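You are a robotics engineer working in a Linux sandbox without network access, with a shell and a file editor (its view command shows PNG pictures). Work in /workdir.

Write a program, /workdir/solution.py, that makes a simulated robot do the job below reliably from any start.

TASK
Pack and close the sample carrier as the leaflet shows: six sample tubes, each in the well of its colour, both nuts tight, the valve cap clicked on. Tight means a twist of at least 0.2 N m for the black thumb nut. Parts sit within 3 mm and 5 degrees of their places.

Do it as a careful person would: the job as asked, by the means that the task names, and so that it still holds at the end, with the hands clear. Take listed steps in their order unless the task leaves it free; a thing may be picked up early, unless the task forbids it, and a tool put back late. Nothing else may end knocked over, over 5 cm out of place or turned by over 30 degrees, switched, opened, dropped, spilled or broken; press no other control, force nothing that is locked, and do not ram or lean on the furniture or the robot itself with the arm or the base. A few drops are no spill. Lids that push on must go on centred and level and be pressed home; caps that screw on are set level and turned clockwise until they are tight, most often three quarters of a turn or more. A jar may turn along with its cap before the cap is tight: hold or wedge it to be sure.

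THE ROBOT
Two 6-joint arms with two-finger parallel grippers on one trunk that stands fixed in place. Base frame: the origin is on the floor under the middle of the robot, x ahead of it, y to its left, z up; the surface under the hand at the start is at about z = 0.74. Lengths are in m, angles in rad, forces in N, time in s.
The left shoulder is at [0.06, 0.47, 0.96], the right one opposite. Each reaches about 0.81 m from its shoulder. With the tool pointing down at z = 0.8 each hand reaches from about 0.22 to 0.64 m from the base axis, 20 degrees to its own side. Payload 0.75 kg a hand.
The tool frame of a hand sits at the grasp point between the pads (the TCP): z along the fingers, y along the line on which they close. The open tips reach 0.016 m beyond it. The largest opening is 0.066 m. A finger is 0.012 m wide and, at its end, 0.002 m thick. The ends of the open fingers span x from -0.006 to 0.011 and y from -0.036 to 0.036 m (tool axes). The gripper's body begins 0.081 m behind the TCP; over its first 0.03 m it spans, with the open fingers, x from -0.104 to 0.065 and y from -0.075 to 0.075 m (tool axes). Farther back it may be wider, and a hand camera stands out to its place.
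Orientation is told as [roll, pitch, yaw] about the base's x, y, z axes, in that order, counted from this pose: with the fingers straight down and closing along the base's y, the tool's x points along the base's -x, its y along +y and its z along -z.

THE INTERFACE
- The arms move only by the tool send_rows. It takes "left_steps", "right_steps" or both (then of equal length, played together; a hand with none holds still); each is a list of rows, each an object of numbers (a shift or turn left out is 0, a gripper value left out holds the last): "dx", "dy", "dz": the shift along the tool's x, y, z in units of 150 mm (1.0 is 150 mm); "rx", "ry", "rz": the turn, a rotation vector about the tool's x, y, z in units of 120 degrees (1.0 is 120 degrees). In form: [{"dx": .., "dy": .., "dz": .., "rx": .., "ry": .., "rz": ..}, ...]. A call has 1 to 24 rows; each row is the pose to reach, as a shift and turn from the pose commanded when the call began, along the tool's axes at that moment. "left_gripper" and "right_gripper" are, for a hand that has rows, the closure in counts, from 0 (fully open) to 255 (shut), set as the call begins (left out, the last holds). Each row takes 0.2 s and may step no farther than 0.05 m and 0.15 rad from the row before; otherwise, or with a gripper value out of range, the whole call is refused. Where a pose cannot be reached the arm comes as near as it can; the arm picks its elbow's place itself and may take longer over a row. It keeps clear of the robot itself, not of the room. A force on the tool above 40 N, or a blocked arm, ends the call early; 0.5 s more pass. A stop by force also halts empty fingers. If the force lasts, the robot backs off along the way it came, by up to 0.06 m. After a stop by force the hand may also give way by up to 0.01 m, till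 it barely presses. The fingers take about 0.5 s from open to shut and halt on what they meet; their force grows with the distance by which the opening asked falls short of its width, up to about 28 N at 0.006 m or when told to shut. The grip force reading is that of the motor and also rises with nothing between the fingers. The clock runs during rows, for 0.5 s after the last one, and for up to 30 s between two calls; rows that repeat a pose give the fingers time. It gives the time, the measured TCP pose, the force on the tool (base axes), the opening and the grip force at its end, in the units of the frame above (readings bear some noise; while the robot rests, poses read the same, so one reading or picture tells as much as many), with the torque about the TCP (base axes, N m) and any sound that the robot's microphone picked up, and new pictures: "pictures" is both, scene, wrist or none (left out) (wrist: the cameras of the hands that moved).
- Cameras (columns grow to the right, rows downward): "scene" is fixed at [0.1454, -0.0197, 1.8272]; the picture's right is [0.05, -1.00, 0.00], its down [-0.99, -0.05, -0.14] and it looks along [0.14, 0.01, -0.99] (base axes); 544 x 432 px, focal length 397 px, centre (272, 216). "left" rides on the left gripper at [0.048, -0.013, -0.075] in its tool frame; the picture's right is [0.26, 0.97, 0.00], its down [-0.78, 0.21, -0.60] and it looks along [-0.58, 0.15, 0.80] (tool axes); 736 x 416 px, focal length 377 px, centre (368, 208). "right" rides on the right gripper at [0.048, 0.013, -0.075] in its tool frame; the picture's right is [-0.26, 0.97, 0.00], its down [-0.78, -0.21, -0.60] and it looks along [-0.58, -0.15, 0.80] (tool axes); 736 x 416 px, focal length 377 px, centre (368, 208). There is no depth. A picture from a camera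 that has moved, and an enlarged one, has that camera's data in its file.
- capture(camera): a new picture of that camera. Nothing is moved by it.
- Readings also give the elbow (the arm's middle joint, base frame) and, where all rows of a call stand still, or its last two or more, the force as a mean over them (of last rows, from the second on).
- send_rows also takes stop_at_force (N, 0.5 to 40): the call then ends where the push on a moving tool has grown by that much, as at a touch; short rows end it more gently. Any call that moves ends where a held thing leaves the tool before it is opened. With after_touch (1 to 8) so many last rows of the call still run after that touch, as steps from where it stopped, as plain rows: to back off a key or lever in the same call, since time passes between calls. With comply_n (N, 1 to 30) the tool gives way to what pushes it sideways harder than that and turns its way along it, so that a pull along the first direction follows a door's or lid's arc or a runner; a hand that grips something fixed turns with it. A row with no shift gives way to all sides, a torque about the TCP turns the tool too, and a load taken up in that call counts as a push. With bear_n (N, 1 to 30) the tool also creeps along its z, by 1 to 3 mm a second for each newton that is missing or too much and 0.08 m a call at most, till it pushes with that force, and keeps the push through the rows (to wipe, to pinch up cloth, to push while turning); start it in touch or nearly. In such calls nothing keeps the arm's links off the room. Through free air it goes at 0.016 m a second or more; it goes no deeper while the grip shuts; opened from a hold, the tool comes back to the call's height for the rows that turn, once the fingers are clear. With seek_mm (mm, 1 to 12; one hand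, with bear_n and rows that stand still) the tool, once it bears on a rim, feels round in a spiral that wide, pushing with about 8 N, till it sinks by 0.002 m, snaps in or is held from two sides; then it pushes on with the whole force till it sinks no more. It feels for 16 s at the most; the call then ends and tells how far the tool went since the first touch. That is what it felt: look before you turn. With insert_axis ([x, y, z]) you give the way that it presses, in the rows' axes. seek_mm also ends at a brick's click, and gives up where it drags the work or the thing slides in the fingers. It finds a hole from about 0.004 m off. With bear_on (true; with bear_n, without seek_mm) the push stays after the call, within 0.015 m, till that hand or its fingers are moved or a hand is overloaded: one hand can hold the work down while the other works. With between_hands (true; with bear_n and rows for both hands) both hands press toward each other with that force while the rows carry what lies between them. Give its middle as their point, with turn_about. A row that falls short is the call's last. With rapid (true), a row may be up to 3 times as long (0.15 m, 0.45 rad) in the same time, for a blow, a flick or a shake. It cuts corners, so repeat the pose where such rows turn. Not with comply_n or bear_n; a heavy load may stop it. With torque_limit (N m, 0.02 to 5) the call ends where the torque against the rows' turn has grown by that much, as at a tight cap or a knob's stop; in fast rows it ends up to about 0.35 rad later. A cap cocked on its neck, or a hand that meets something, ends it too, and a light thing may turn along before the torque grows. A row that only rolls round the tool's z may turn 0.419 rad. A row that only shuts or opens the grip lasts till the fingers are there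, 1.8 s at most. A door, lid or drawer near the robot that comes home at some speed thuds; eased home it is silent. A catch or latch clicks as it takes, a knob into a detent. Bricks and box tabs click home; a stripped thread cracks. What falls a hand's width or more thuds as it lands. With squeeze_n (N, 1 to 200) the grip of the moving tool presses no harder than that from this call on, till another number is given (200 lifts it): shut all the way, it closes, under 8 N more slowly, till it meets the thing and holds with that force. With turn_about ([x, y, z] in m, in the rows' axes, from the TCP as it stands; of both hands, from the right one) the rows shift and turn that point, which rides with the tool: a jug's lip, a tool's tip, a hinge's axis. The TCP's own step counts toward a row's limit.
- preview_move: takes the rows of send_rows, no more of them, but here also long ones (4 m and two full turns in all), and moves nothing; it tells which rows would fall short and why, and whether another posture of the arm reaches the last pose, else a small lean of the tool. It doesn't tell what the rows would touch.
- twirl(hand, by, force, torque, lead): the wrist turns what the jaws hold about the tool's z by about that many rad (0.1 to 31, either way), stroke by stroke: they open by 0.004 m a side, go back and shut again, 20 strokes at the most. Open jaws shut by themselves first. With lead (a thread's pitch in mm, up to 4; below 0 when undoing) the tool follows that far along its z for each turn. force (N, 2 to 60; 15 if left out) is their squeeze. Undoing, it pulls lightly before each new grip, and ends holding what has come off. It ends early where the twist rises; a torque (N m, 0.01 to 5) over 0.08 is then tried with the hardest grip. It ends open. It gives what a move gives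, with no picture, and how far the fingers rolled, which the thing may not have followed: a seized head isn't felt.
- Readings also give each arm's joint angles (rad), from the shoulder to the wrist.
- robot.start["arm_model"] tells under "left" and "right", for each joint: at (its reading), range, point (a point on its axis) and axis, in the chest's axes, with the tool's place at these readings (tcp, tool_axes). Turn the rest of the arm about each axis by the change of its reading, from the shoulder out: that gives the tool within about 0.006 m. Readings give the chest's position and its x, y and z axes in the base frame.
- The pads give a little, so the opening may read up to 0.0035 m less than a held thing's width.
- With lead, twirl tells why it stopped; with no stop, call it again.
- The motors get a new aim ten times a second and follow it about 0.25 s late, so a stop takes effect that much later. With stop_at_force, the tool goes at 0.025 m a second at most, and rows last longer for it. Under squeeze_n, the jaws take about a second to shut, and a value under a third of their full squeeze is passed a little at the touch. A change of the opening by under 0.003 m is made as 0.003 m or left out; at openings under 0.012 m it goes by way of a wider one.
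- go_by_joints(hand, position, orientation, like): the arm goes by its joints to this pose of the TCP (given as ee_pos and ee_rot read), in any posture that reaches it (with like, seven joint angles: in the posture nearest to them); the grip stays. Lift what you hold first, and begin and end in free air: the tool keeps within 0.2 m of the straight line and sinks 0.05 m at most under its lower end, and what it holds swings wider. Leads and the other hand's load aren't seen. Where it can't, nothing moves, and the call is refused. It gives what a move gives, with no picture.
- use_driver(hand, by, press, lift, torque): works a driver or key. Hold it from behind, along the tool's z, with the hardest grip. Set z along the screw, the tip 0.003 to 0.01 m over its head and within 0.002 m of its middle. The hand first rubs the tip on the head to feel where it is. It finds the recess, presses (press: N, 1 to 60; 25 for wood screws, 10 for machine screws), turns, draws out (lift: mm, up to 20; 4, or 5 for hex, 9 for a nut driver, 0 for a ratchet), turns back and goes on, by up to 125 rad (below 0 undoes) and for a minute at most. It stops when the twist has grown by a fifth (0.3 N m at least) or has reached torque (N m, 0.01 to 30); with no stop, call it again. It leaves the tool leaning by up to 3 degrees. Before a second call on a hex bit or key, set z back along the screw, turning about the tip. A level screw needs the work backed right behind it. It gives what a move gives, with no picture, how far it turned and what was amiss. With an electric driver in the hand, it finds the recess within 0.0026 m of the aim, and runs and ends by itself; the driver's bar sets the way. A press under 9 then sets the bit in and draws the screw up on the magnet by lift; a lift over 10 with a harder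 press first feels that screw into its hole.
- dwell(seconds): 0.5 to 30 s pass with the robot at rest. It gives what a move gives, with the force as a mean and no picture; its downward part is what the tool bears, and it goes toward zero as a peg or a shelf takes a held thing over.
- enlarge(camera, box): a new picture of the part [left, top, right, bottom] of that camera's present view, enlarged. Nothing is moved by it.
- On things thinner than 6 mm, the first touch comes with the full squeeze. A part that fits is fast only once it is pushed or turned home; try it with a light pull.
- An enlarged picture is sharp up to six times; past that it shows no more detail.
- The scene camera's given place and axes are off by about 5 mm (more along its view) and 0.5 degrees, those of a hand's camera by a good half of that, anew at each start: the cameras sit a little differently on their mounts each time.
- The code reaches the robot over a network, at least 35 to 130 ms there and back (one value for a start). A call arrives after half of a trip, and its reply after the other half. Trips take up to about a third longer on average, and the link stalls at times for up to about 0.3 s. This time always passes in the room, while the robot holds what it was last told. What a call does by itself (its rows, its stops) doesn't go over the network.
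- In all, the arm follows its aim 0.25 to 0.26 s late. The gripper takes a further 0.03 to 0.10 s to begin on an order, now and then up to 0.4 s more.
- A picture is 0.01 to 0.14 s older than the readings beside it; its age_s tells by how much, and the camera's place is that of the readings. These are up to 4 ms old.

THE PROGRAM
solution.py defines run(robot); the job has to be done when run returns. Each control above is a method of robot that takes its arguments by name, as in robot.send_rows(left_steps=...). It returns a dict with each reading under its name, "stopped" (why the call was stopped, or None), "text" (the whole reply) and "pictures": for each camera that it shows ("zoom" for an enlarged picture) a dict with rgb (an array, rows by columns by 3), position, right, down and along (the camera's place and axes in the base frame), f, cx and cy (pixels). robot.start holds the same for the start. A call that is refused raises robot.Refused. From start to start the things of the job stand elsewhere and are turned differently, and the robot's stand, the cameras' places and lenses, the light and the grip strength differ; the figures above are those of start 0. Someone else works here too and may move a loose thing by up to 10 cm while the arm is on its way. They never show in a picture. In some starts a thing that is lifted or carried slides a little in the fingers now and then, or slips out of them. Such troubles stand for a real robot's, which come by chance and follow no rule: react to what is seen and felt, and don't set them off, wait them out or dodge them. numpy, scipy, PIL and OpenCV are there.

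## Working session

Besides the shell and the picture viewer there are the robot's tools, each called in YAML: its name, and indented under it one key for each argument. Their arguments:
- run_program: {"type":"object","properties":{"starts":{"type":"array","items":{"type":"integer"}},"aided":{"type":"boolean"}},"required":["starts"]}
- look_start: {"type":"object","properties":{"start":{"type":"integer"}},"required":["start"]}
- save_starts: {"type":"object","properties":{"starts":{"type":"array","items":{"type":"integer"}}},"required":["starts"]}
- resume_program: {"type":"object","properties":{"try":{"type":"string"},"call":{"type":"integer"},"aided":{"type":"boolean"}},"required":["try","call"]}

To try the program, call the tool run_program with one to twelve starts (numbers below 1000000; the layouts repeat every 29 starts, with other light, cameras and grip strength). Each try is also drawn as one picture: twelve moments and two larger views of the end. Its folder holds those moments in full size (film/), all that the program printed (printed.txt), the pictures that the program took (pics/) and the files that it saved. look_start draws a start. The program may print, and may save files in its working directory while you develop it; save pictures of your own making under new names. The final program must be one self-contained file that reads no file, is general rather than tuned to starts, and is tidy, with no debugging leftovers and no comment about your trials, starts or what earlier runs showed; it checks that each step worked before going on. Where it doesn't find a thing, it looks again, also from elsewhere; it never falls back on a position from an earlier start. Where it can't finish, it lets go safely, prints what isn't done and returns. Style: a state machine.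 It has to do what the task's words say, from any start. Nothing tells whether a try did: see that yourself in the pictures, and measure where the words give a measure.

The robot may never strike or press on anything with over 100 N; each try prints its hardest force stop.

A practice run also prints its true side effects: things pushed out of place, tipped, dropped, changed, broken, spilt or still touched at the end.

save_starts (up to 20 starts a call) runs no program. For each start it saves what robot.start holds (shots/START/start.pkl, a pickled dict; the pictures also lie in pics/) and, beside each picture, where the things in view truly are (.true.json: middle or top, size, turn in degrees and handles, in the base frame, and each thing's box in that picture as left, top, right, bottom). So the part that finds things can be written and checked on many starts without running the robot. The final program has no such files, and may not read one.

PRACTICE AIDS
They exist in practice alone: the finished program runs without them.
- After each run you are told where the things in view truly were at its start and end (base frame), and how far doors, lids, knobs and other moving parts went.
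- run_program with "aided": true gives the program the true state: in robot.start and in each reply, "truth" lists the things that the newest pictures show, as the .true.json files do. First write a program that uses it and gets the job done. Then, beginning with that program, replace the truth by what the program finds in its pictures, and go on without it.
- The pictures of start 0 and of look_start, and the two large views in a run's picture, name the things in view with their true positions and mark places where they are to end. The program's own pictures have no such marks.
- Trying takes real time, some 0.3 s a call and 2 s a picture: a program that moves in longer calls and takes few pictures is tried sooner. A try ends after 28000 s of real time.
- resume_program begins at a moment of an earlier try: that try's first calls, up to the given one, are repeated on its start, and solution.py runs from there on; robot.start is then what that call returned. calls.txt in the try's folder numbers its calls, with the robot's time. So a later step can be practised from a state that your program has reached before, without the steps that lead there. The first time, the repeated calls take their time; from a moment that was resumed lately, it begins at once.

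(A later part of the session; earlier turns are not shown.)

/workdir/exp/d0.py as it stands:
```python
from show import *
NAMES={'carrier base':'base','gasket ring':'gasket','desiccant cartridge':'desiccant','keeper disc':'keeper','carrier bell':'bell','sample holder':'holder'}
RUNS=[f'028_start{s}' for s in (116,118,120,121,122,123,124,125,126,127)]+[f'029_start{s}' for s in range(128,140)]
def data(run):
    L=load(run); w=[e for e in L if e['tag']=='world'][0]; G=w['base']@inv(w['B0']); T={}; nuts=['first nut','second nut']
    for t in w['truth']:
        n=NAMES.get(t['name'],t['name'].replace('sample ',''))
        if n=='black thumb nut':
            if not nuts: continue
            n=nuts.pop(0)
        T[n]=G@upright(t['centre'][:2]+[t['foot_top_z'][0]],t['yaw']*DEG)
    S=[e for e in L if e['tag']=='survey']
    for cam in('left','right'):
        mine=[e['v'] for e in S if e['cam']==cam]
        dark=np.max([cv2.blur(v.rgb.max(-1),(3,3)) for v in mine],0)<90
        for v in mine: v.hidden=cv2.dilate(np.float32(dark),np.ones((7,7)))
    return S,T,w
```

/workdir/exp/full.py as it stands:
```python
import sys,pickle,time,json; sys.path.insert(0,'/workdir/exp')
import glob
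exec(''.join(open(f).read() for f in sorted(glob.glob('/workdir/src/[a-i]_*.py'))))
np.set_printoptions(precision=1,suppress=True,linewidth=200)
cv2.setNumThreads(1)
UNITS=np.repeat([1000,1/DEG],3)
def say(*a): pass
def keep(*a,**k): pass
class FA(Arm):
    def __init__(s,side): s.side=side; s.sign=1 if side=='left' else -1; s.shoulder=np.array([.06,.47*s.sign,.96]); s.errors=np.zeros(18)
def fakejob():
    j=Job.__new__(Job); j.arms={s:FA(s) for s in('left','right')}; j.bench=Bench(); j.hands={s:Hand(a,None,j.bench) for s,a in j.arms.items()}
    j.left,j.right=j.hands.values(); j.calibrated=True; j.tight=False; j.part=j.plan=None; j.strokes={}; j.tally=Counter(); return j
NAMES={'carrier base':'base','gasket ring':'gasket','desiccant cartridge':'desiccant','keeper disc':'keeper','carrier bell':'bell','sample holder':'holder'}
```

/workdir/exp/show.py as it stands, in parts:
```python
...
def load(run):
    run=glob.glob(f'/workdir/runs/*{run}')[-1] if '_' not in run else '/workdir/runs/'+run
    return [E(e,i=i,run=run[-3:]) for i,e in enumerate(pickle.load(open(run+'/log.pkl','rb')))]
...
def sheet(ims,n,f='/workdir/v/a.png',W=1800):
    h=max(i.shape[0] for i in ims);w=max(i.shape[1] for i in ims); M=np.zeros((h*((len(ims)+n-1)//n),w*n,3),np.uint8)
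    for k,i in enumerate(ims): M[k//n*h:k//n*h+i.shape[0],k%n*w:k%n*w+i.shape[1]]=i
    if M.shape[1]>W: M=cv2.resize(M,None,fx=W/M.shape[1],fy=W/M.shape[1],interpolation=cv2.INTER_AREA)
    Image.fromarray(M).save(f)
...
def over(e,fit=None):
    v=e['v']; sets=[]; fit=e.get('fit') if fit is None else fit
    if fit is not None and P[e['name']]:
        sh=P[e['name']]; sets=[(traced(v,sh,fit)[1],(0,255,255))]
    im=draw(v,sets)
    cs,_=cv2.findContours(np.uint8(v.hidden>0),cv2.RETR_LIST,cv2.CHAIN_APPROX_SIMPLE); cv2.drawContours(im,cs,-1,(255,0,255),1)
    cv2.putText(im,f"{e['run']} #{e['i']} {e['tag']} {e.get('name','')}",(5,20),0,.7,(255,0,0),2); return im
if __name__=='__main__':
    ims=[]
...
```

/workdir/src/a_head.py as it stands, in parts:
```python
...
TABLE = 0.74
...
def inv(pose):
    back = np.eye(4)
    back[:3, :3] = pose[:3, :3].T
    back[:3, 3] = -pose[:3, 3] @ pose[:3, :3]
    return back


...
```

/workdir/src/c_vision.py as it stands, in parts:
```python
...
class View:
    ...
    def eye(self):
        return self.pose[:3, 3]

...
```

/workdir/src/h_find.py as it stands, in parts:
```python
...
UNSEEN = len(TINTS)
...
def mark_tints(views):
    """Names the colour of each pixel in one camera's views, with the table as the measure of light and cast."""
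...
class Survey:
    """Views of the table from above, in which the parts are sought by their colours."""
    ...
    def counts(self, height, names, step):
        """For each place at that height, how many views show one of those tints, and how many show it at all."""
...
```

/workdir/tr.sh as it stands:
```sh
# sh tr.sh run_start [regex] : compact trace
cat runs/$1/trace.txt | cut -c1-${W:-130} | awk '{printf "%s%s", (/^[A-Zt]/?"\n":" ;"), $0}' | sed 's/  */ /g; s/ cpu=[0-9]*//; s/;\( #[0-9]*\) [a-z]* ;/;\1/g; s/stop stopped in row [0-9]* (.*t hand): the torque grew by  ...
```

View /workdir/v/a.png

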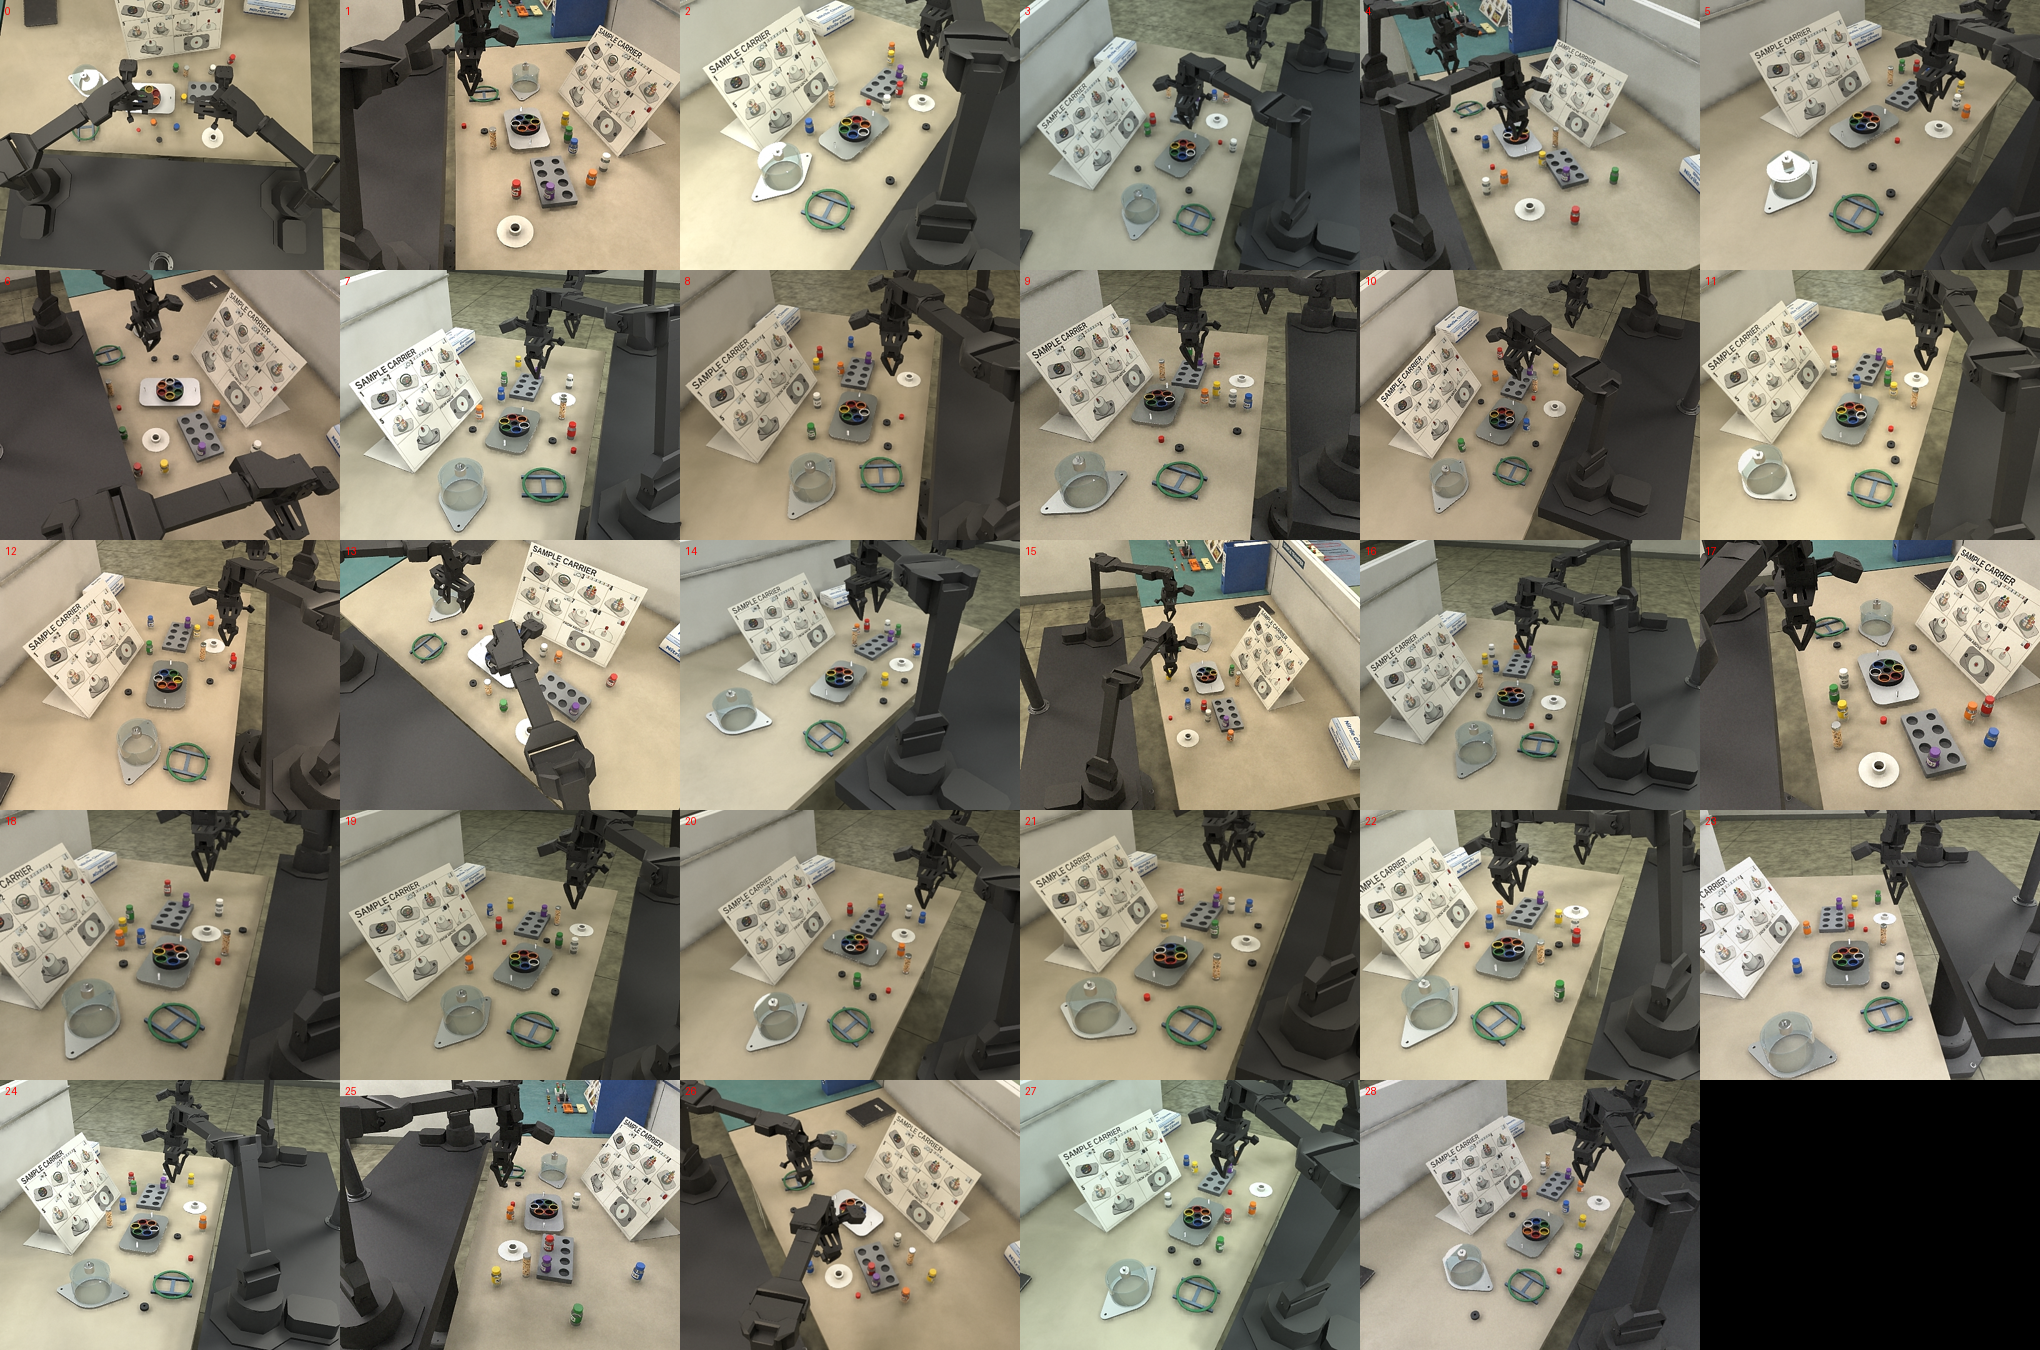

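```bash
cd /workdir/exp; cat d4.py | head -40; cat > t1.py <<'E'
from show import *
def first_survey(run):
    L=load(run); st=[e for e in L if e['tag']=='state']
    names=[pickle.loads(e['snap'])['state'] for e in st]
    k=names.index('SURVEY'); a,b=st[k]['i'],st[k+1]['i']
    es=[e for e in L[a:b] if e['tag']=='survey'][:16]; views=[]
    for cam in('left','right'):
        vs=[e['v'] for e in es if e['cam']==cam]
        for v in vs: v.hidden=v.hidden*0
        mark_tints(vs); views+=vs
    return views,pickle.loads(st[k+1]['snap'])
if __name__=='__main__':
    ims=[]
    for run in sys.argv[1].split(','):
        views,snap=first_survey(run); S=Survey(views); step=.004
        c=S.counts(0,'table',step); sh=(c[...,0]+.01)/(c[...,1]+.05)
        plane=np.array([[0,step,S.CORNER[0]],[step,0,S.CORNER[1]],[0,0,TABLE],[0,0,1]])
        st=[]
        for v in views:
            lens=np.c_[v.f*np.eye(3,2),[*v.centre,1]]; H=lens@inv(v.pose)[:3]@plane; sz=np.int32(S.SPAN/step)[::-1].tolist()
            im=cv2.warpPerspective(v.rgb,H,sz,flags=cv2.INTER_LINEAR|cv2.WARP_INVERSE_MAP); m=cv2.warpPerspective(np.uint8(v.tints<UNSEEN),H,sz,flags=cv2.INTER_NEAREST|cv2.WARP_INVERSE_MAP)
            im[m==0]=np.nan; st.append(im)
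        mo=np.nan_to_num(np.nanmedian(st,0))
        im=np.r_[np.clip(mo,0,255).astype(np.uint8)[::-1,::-1],np.repeat((sh*255).astype(np.uint8)[::-1,::-1,None],3,2)].copy()
        cv2.putText(im,run,(5,20),0,.6,(255,0,0),2); ims.append(im)
    sheet(ims,5)
E
python3 t1.py 174,175,179,180,181,183,186,189,194,200 2>&1 | grep -v Warn | tail -3
```

```text
import d0
from full import *
from multiprocessing import Pool
runs=[r for r in d0.RUNS if r[-3:] in sys.argv[1:]] or d0.RUNS
def one(run):
    S,T,w=d0.data(run); t0=time.time(); j=fakejob(); j.bench.set_base(T['base'])
    for cam in('left','right'): mark_tints([e['v'] for e in S if e['cam']==cam])
    W=j.find_things(Survey([e['v'] for e in S])); out=[]
    for n,p in j.bench.items():
        tr=[T[k] for k in T if k==n or 'nut' in k and 'nut' in n]
        if not tr: continue
        if p.pose is None: out.append(n+' NONE'); continue
        t=min(tr,key=lambda t:flat(p.place-t[:3,3])); d=(p.place-t[:3,3])*1000
        if flat(d)>5 or abs(d[2])>2 or W.get(n,1)<.68: out.append('%s %s w%.2f'%(n,d,W.get(n,1)))
    print(run[-3:],'%.0fs'%(time.time()-t0),'min %.2f'%min(W.values()),'; '.join(out),flush=True)
Pool(2).map(one,runs)
  mo=np.nan_to_num(np.nanmedian(st,0))
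```

View /workdir/v/a.png

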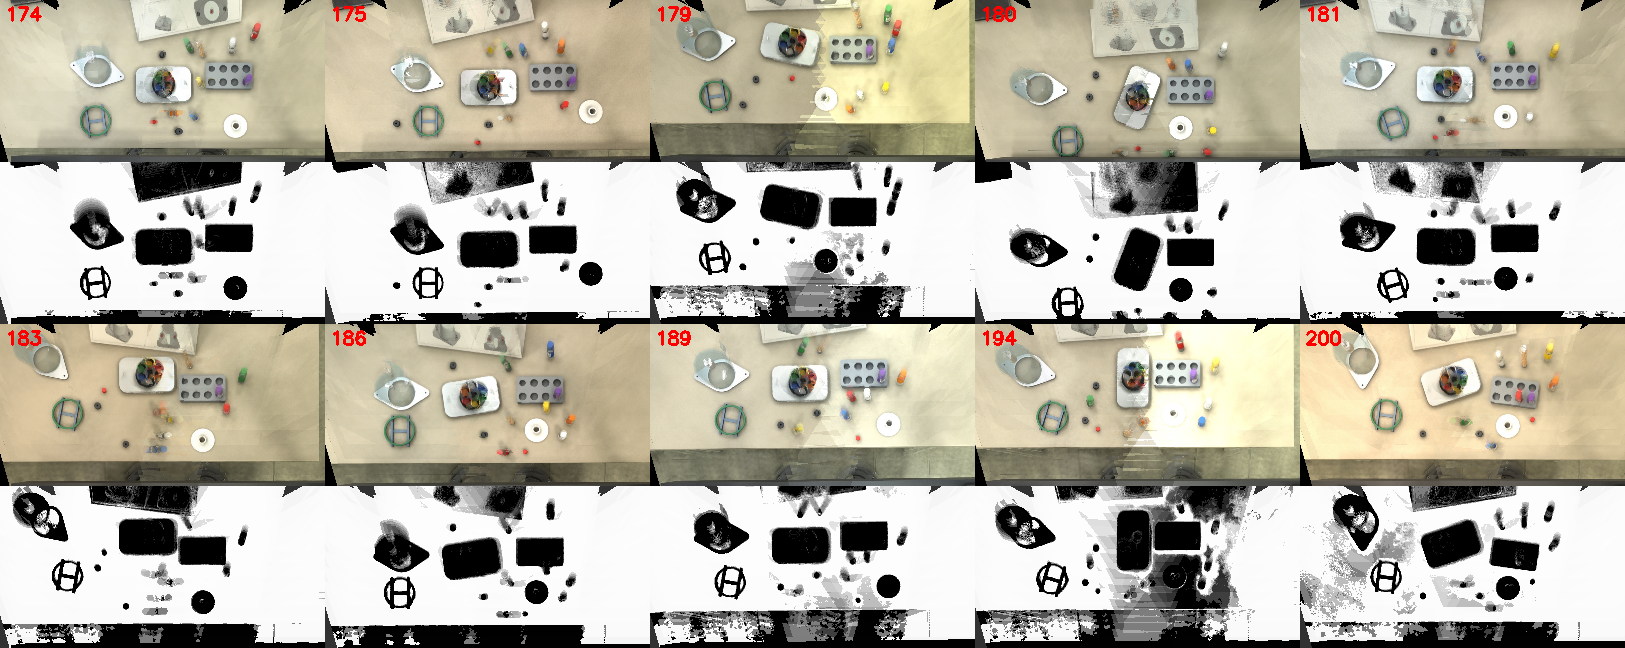

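```bash
cd /workdir; W=110 sh tr.sh 031_start180 'red|Setback|Giv' | cut -c1-330 | head -24; cd exp; python3 show.py 180 "tag=='locate' and name in('red tube','green tube')" 3 6
```

```text
SURVEY t=108 call=58 ; survey {'green tube': 0.73} gasket:232,375 red:192,-174 yellow:271,-193 green:185,-31 blue:515,-109 white:57
SHIFT red tube t=336 call=213 ; #89 locate [-0. 0.2 -0.4] 0.20 114
Setback in SHIFT: the red tube is not where it was seen
RECOVER red tube t=348 call=218
SURVEY red tube t=355 call=222 ; survey {'red tube': 0.68} red:192,-174 yellow:272,-193 white:572,-235 desiccant:192,169 keeper:284,-75 bell:
CHOOSE red tube t=391 call=258 ; plan State.SHIFT ('right', 10) 2.01
SHIFT red tube t=391 call=258 ; #110 locate [ 0.2 0.4 -0.3] 0.20 114
Setback in SHIFT: the red tube is not where it was seen
RECOVER red tube t=399 call=261
SURVEY red tube t=405 call=264 ; survey {'red tube': 0.56} red:192,-174 yellow:271,-193 white:572,-235 desiccant:191,169 keeper:284,-75 bell: ; survey {'red tube': 0.58, 'desiccant': 0.58} red:192,-174 yellow:271,-193 white:572,-236 desiccant:193,173 k ; survey {'red tube': 0.61, 'desiccant': 0.66} red:192,-174 yellow:271,-193 w
CHOOSE red tube t=548 call=372 ; plan State.SHIFT ('right', 10) 2.00
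SHIFT red tube t=548 call=372 ; #163 locate [-0.6 -0.2 0. ] 0.19 114
Setback in SHIFT: the red tube is not where it was seen
RECOVER red tube t=558 call=375
SURVEY red tube t=564 call=378 ; survey {'red tube': 0.46} red:192,-174 yellow:271,-193 white:572,-235 desiccant:192,169 keeper:284,-75 bell: ; survey {'red tube': 0.46, 'desiccant': 0.59} red:192,-174 yellow:271,-193 white:573,-235 desiccant:193,173 k ; survey {'red tube': 0.5} red:192,-174 yellow:271,-193 white:573,-235 desicc
CHOOSE red tube t=677 call=486 ; plan State.SHIFT ('right', 10) 2.00
SHIFT red tube t=677 call=486 ; #216 locate [-0.1 0.4 -0. ] 0.20 116
Setback in SHIFT: the red tube is not where it was seen
Giving up: too many setbacks
Not done: the red tube is not packed, the yellow tube is not packed, the white tube is not packed, the desicca
6
```

View /workdir/v/a.png

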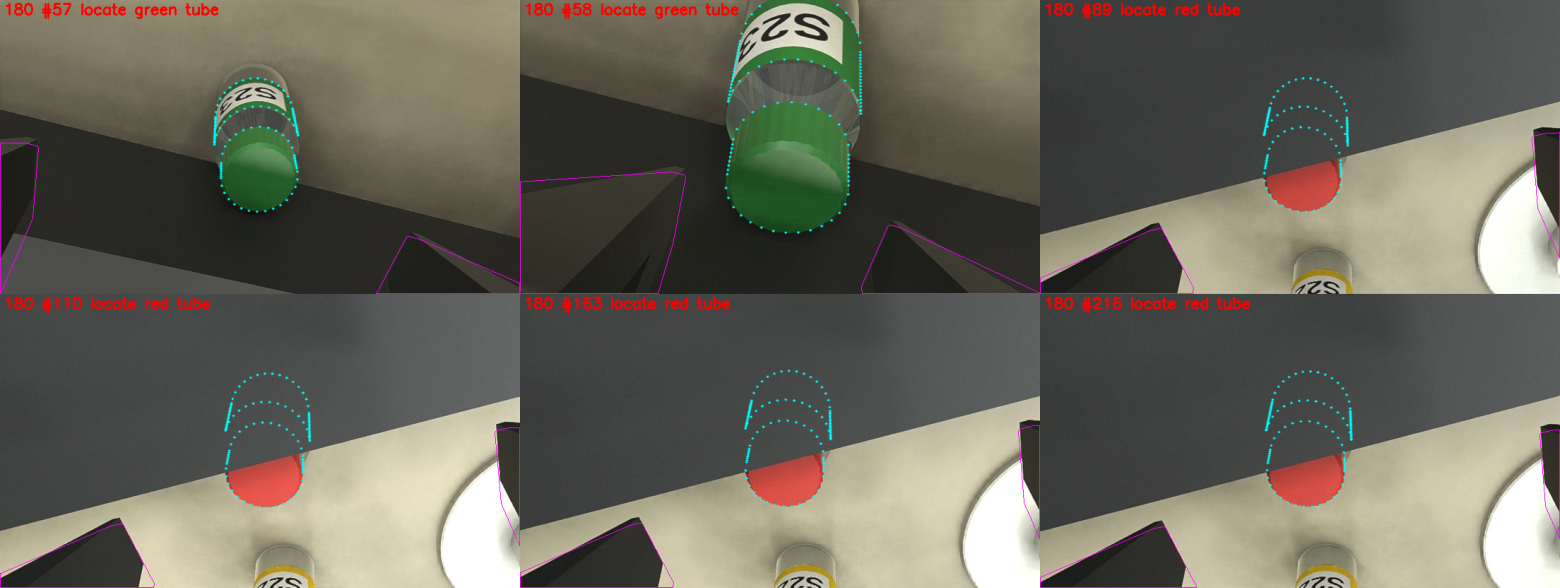

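```bash
cd /workdir; W=130 sh tr.sh 031_start183 'desicc|Setback|Giv' | grep -v '^SURVEY' | cut -c1-600 | head -14; echo; W=130 sh tr.sh 031_start200 'keeper|Setback|Giv' | grep -v '^SURVEY'| cut -c1-400 | head -8; cd exp; python3 - <<'E'
from show import *
ims=[]
L=load('183'); ims+=[over(e) for e in L if 'jpg' in e and e.get('name')=='desiccant' and e['tag'] in('hold','check')][:4]
L=load('200'); k=[e['i'] for e in L if e.get('name')=='keeper' and e['tag']=='locate'][0]; ims+=[over(e) for e in L if e['tag']=='base' and e['i']>k][:2]
sheet(ims,3)
E
```

```text
PICK desiccant t=502 call=307 ; #125 locate [ 1. -0.4 0.2] 0.38 183 ; #126 locate [-1.4 0.3 1. ] 0.48 93 ; settle 1 0.80 ; gap 20.40 [-0.3 -0.1 -2.6 0.1 -0.1 0.2]
SEAT desiccant t=524 call=320 ; #128 base left [ 0.1 -0.1 -0.1 0. 0. -0.1] 0.54 40 ; #129 hold [-0.3 0.3 -3.1 4.7 6.3 0.3] 0.56 0.61 79 ; settle 2 0.86 ; entering [-0.7 -0.6 1.4] [-1. -0.7 1.3 0.1 -0.2 -0.1] ; home [ 1.2 -0.7 6.5] [ 0.6 -1. 6.3 0.2 -0.5 0.1]
CHECK desiccant t=542 call=331 ; #131 CHECK [-4.5 4.3 2.2 1.2 2.4 -0. ] 0.40 91 ; #132 CHECK [-1.8 0.3 0.1 0.1 1.3 0. ] 0.15 121
Setback in CHECK: the desiccant is not at its place
RECOVER desiccant t=549 call=336
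CHOOSE desiccant t=676 call=448
CHECK desiccant t=676 call=448 ; #185 CHECK [0. 0. 0. 0. 0. 0.] 0.00 0 ; #186 CHECK [-1.3 0.4 -0.6 0.2 0.8 0. ] 0.15 121
Setback in CHECK: the desiccant is not at its place
RECOVER desiccant t=686 call=452
CHOOSE desiccant t=811 call=563
CHECK desiccant t=811 call=563 ; #239 CHECK [0. 0. 0. 0. 0. 0.] 0.00 0 ; #240 CHECK [-1.5 0.4 -1.3 0.1 0.9 -0. ] 0.15 121
Setback in CHECK: the desiccant is not at its place
RECOVER desiccant t=820 call=567
CHOOSE desiccant t=946 call=678

PICK keeper t=659 call=404 ; #152 locate [-0.5 0.4 -0.3] 0.89 157 ; #153 locate [-0.1 -0.1 0.6] 0.77 123 ; gap 30.60 [ 1.9 -2.4 1.7 -0.4 -0.4 -0.2]
SEAT keeper t=673 call=415 ; #155 base left [0. 0. 0. 0. 0. 0.] 0.00 0
Setback in SEAT: the base is not where it was seen
RECOVER keeper t=678 call=419 ; #157 hold [-0.5 1. -0.6 0.5 -0. 0. ] 0.86 0.67 95 ; put down [-1.7 -2.3 0.7]
CHOOSE keeper t=736 call=467 ; plan State.PICK ('left', 30) 1.02
PICK keeper t=736 call=467 ; #177 locate [-0.8 0.3 -0.4] 0.99 151 ; #178 locate [ 0.1 -0.3 0.6] 0.75 124 ; gap 30.60 [ 1. -1.5 0.4 -0. -0.4 -0.3]
SEAT keeper t=754 call=477 ; #180 base left [0. 0. 0. 0. 0. 0.] 0.00 0
Setback in SEAT: the base is not where it was seen
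```

View /workdir/v/a.png

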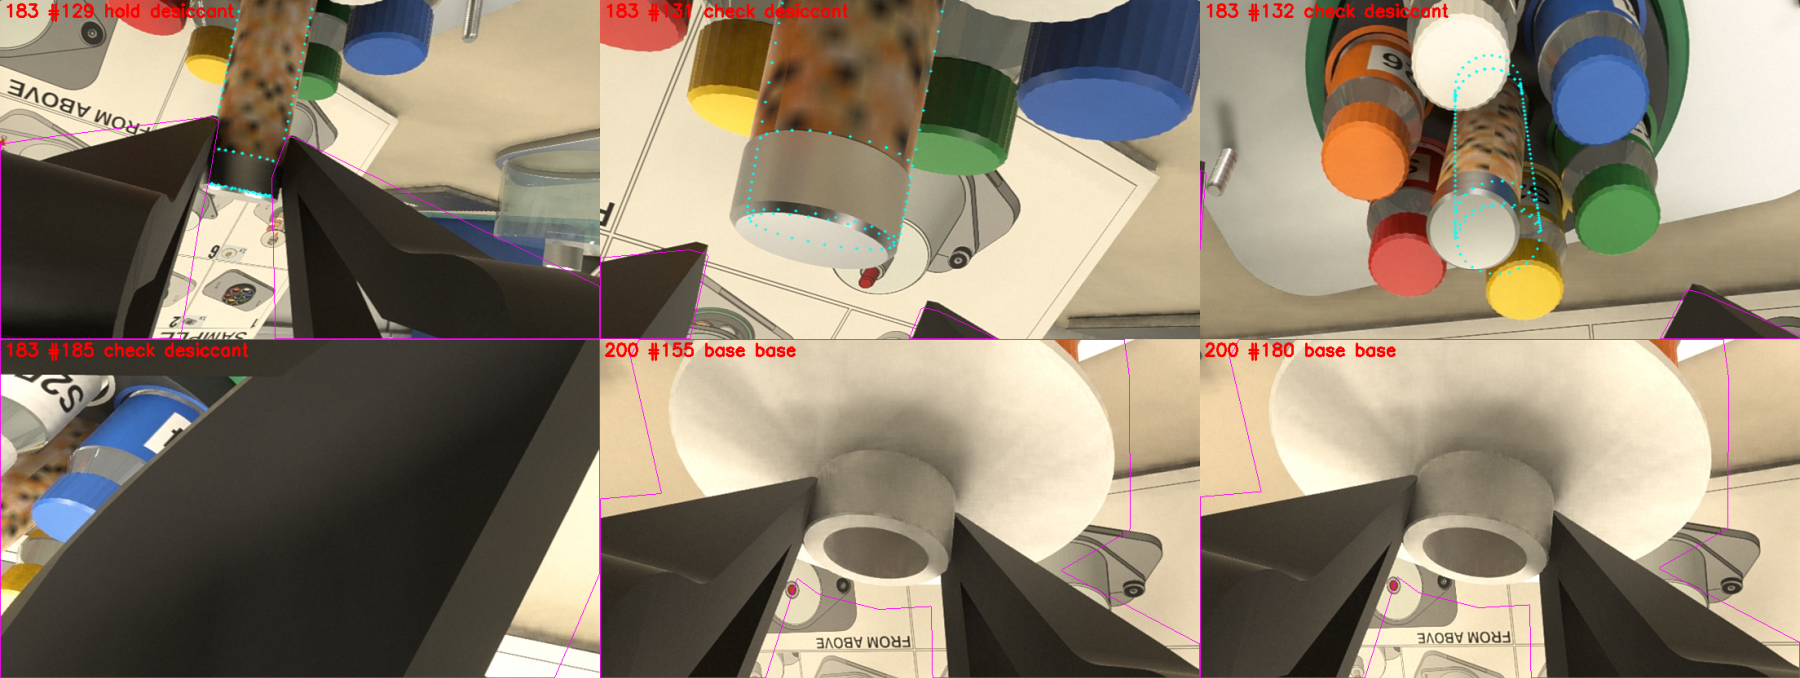

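```bash
cd /workdir; for r in runs/030_* runs/031_*; do r=${r#runs/}; [ -f runs/$r/trace.txt ] && { echo "== $r"; W=130 sh tr.sh $r '^(PICK|SEAT|CHECK) (desic|keeper)' | head -6 | sed 's/ t=[0-9]* call=[0-9]*//; s/#[0-9]* //g; s/\(entering\|home\) \(\[[^]]*\]\) \[[^]]*\]/\1 \2/g; s/gap.*//' | cut -c1-230; }; done | head -90
```

```text
== 030_start145
PICK desiccant ; locate [1.4 0.2 1.4] 0.57 171 ; locate [-0. -0.1 0.8] 0.63 157 ; 
SEAT desiccant ; base left [ 0.2 0.1 0.2 -0. 0. -0.1] 0.72 74 ; hold [-0.9 0.1 -0.7 -0.1 0.5 -0. ] 0.70 138 ; settle 2 0.87 ; entering [-0.3 -0.5 -0.4] ; home [ 0.9 -1.7 4. ]
CHECK desiccant ; CHECK [ 0.1 1.5 1.1 0.6 -0.2 0. ] 0.68 121
PICK keeper ; locate [ 0.2 0.1 -0.1] 0.98 153 ; locate [-0.4 -0.1 0.6] 0.81 113 ; 
SEAT keeper ; base left [-0.5 -0.1 0.2 0. 0. 0.1] 0.98 22 ; hold [ 0.2 -0.2 0.3 -0.4 -0.2 -0. ] 0.83 93 ; settle 2 0.69 ; entering [-1.2 -0.3 -0.8] ; home [ 0.3 -1.8 3.6]
CHECK keeper ; CHECK [-2. -0.2 0.3 -0.3 0.3 -0. ] 0.70 105
== 030_start147
PICK desiccant ; locate [-4.5 1.3 1.3] 0.55 177 ; locate [-0.1 0.3 -0. ] 0.59 119 ; 
SEAT desiccant ; base left [-1.3 -0.4 -0.4 0. -0. -0.1] 0.70 73 ; hold [-1.1 -1. 0.4 -0.7 0.8 -0. ] 0.69 116 ; settle 1 0.54 ; entering [-0.8 0.6 -0.9] ; home [ 1.3 -0.9 4.7]
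CHECK desiccant ; CHECK [ 1.9 1.4 1.4 0.4 -0.2 0. ] 0.74 113
PICK keeper ; locate [ 0. -0.6 -0.2] 0.97 157 ; locate [-0. -0.1 0.3] 0.82 117 ; settle 1 1.25 ; 
SEAT keeper ; base left [ 0.8 -0.4 -0. 0. 0.1 0.3] 0.82 26 ; hold [ 0.6 -0.5 0.3 -0.4 -0.3 0. ] 0.79 97 ; settle 1 0.19 ; entering [-0.4 -0.7 -0.7] ; home [ 1.5 -2.1 3.4]
CHECK keeper ; CHECK [ 1.9 -1.4 0.3 -0.6 -0. 0. ] 0.64 106
== 030_start152
== 030_start153
PICK desiccant ; locate [-0.5 0.5 1.7] 0.52 177 ; locate [0.3 0.2 0.2] 0.62 177 ; 
SEAT desiccant ; base left [-0.2 0.3 0.2 0. 0.1 -0.1] 0.76 82 ; hold [-0.4 1.2 -0.6 0.8 0.3 0. ] 0.73 137 ; settle 1 0.68 ; entering [ 1.3 -1.8 5.2] ; base left [ 0.1 -0.2 -0.1 0.1 0.1 0. ] 0.76 83 ; hold [ 0.6 2. -0.1 1.7 -0.4 -0
CHECK desiccant ; CHECK [ 0.4 1.2 1.1 0.5 -0.2 -0. ] 0.73 118
PICK keeper ; locate [ 0.4 0.5 -0.5] 0.97 152 ; locate [ 0.2 -0.2 1. ] 0.87 120 ; 
SEAT keeper ; base left [-0. -0.4 -0. 0. -0. 0.1] 1.00 18 ; hold [ 0.1 0.2 0.1 -0.4 -0. -0. ] 0.86 102 ; settle 1 0.42 ; entering [0.1 0.3 0.4] ; home [ 0.8 -0.1 3.3]
CHECK keeper ; CHECK [-0.2 -0.5 0.1 -0.5 0.4 -0. ] 0.76 111
== 031_start174
PICK desiccant ; locate [-1.1 0.6 1.6] 0.59 177 ; locate [0.2 0.3 0.3] 0.56 177 ; 
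SEAT desiccant ; base left [-0. 0.6 0.2 -0. 0.1 -0. ] 0.75 80 ; hold [ 0.4 0.2 -0.4 0.2 -0.3 -0. ] 0.70 0.70 135 ; settle 3 0.41 ; entering [ 1.5 -1. 5.1] ; base left [ 0.3 -0.1 -0.2 -0. 0.1 -0. ] 0.62 82 ; hold [ 0. 1.6 0. 1.2 -0
CHECK desiccant ; CHECK [ 0.1 1.4 1.1 0.7 -0.3 0. ] 0.75 118
PICK keeper ; locate [-0.1 0.1 -0.2] 0.96 157 ; locate [ 0.2 -0.3 0.6] 0.80 118 ; settle 2 1.19 ; 
SEAT keeper ; base left [-0.4 -0.4 0. -0. 0. -0. ] 0.86 27 ; hold [-0.2 0.3 0. -0.2 -0.2 0. ] 0.77 0.66 96 ; settle 2 0.11 ; entering [-0.3 -0.1 -1.6] ; home [ 0.5 -1. 3.3]
CHECK keeper ; CHECK [-1.3 -1. 0.3 -0.4 0.3 0. ] 0.64 109
== 031_start175
PICK desiccant ; locate [-0.2 0.5 1.6] 0.59 177 ; locate [-0.3 -0.1 0.7] 0.59 177 ; settle 1 0.42 ; 
SEAT desiccant ; base left [ 0.2 0.1 0.2 0. 0.2 -0.1] 0.79 86 ; hold [-0.4 -0.2 -0.3 -0. 0.4 0. ] 0.74 0.73 138 ; settle 0 0.29 ; entering [-1.4 0.4 -1.5] ; home [ 0.7 -1. 3.7]
CHECK desiccant ; CHECK [ 0.5 1.1 1.1 0.5 -0.2 0. ] 0.74 118
PICK keeper ; locate [-0. -0.8 0.5] 0.90 151 ; locate [-0.6 0.3 0.3] 0.85 117 ; settle 2 1.47 ; 
SEAT keeper ; base left [-0.1 0.4 -0.1 -0. 0. 0.1] 0.90 33 ; hold [ 0.4 1.5 -0. -0.4 0.1 -0. ] 0.87 0.73 99 ; settle 1 0.62 ; entering [-0.1 0.6 0.1] ; home [ 0.8 -0.6 3.3]
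CHECK keeper ; CHECK [-1.4 -0.8 -2.9 1.2 3.9 -0. ] 0.32 112 ; CHECK [-2.2 2.1 0.3 -0.4 0.2 -0. ] 0.82 152
== 031_start179
== 031_start180
== 031_start181
PICK desiccant ; locate [-0.9 0.6 1.8] 0.54 177 ; locate [ 0.2 -0. 0.5] 0.52 177 ; settle 0 0.95 ; 
SEAT desiccant ; base left [-0.1 0.1 0.2 -0. 0.1 -0.1] 0.63 82 ; hold [ 0.1 0.6 -0.4 0.4 -0.2 -0. ] 0.65 0.63 138 ; settle 0 0.29 ; entering [ 0. -0.6 -1.5] ; home [ 1.8 -2.3 4.4]
CHECK desiccant ; CHECK [ 0.6 1.8 1.6 0.7 -0.2 0. ] 0.69 121
PICK keeper ; locate [-0.2 -0. 0.7] 0.97 152 ; locate [-0.1 0.2 0.7] 0.84 118 ; settle 0 1.24 ; 
SEAT keeper ; base left [-0.2 -0.2 0.1 0. 0. -0. ] 0.96 11 ; hold [-1.8 9.1 3.6 4.9 -4.8 0. ] 0.12 0.19 91 ; settle 2 0.63 ; entering [ 0.9 -0.5 2.7] ; home [ 3.2 -2.5 13.3] ; base left [-0.1 0.1 -0. 0. 0. 0.1] 1.00 7 ; hold [ 1.2
CHECK keeper ; CHECK [-2. 0.1 0.3 -0.4 0.4 0. ] 0.64 114
== 031_start183
PICK desiccant ; locate [ 1. -0.4 0.2] 0.38 183 ; locate [-1.4 0.3 1. ] 0.48 93 ; settle 1 0.80 ; 
SEAT desiccant ; base left [ 0.1 -0.1 -0.1 0. 0. -0.1] 0.54 40 ; hold [-0.3 0.3 -3.1 4.7 6.3 0.3] 0.56 0.61 79 ; settle 2 0.86 ; entering [-0.7 -0.6 1.4] ; home [ 1.2 -0.7 6.5]
CHECK desiccant ; CHECK [-4.5 4.3 2.2 1.2 2.4 -0. ] 0.40 91 ; CHECK [-1.8 0.3 0.1 0.1 1.3 0. ] 0.15 121
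CHECK desiccant ; CHECK [0. 0. 0. 0. 0. 0.] 0.00 0 ; CHECK [-1.3 0.4 -0.6 0.2 0.8 0. ] 0.15 121
CHECK desiccant ; CHECK [0. 0. 0. 0. 0. 0.] 0.00 0 ; CHECK [-1.5 0.4 -1.3 0.1 0.9 -0. ] 0.15 121
== 031_start186
PICK desiccant ; locate [-1.2 -0.4 1.3] 0.64 177 ; locate [0.1 0.7 0.1] 0.61 145 ; 
SEAT desiccant ; base left [-0.6 0.3 0.4 -0. -0. 0. ] 0.52 49 ; hold [-1.3 -1.3 -0.7 -0.3 1.1 3.1] 0.50 0.62 137 ; settle 2 0.64 ; entering [ 0.9 -1.5 4.7] ; base left [ 0.8 0.1 0.7 0. 0.1 -0.1] 0.42 63 ; hold [-0.6 1.8 0.5 1.2 0.
CHECK desiccant ; CHECK [ 0.2 1.3 1.1 0.7 -0.3 -0. ] 0.68 121
PICK keeper ; locate [-0.4 -0.6 -0.2] 0.88 157 ; locate [0.3 0.3 0.1] 0.78 117 ; settle 1 1.23 ; 
SEAT keeper ; base left [ 0.3 -0.3 0.1 -0. -0. -0.1] 1.00 7 ; hold [ 0. 0.2 -0.3 0.7 -0.7 0. ] 0.87 0.63 89 ; settle 3 0.60 ; entering [0.2 0.4 0.9] ; home [ 1.8 -0.5 3.3]
CHECK keeper ; CHECK [ 0. -0.6 0.4 -0.9 -0.2 -0. ] 0.65 108
== 031_start189
== 031_start193
PICK desiccant ; locate [-0.6 1.4 1.5] 0.55 177 ; locate [ 0.1 -0.1 0.3] 0.52 165 ; 
SEAT desiccant ; base left [ 0.3 0. 0.2 0. 0.1 -0.3] 0.57 76 ; hold [ 0.4 0.6 -0.5 0.4 -0.5 -0. ] 0.71 0.68 131 ; settle 2 0.54 ; entering [ 0.2 -0.7 0.9] ; home [ 0.8 -1.2 4.2]
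CHECK desiccant ; CHECK [ 0.2 1.7 1.4 0.8 -0.3 0. ] 0.71 118
PICK keeper ; locate [-0.2 0.8 -0.6] 0.94 153 ; locate [ 0.2 -0.2 0.7] 0.75 115 ; settle 0 0.89 ; 
SEAT keeper ; base left [-0.5 -0.4 0.4 -0. 0. 0.1] 0.77 16 ; hold [ 0. 0.4 0.3 -0.1 0.1 -0. ] 0.74 0.66 91 ; settle 1 0.69 ; entering [-0.2 -0.7 -0.6] ; home [ 0.4 -1.5 3.1]
CHECK keeper ; CHECK [-0.9 -0. 0.6 -0.4 0.2 0. ] 0.60 108
== 031_start194
== 031_start200
PICK desiccant ; locate [-1.5 1.1 1.1] 0.60 177 ; locate [-0.3 0.4 -0.1] 0.62 123 ; 
SEAT desiccant ; base left [-0.3 0.2 0.1 0. 0. -0. ] 0.95 41 ; hold [-0.1 -0.5 0.2 0.3 0.2 0. ] 0.74 0.72 129 ; settle 4 0.28 ; entering [ 3.2 -3. 7. ] ; base left [ 0.2 -0.3 -0.1 0. 0. 0.1] 0.87 43 ; hold [-0.3 2. -0.2 1.7 0.4 0.
CHECK desiccant ; CHECK [ 1.2 0.9 1.2 0.3 -0.4 -0. ] 0.68 113
PICK keeper ; locate [-0.5 0.4 -0.3] 0.89 157 ; locate [-0.1 -0.1 0.6] 0.77 123 ; 
SEAT keeper ; base left [0. 0. 0. 0. 0. 0.] 0.00 0
PICK keeper ; locate [-0.8 0.3 -0.4] 0.99 151 ; locate [ 0.1 -0.3 0.6] 0.75 124 ; 
```

```bash
cd /workdir/exp; python3 - <<'E'
from show import *
ims=[]
for r in('174','186','183'):
    L=load(r); ims+=[over(e) for e in L if 'jpg' in e and e.get('name')=='desiccant' and e['tag'] in('locate','hold','check')][:4] if r!='183' else [over(e) for e in L if 'jpg' in e and e.get('name')=='desiccant' and e['tag'] in('locate',)][:2]
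sheet(ims[:10],3,W=1900)
E
```

```text
(no output)
```

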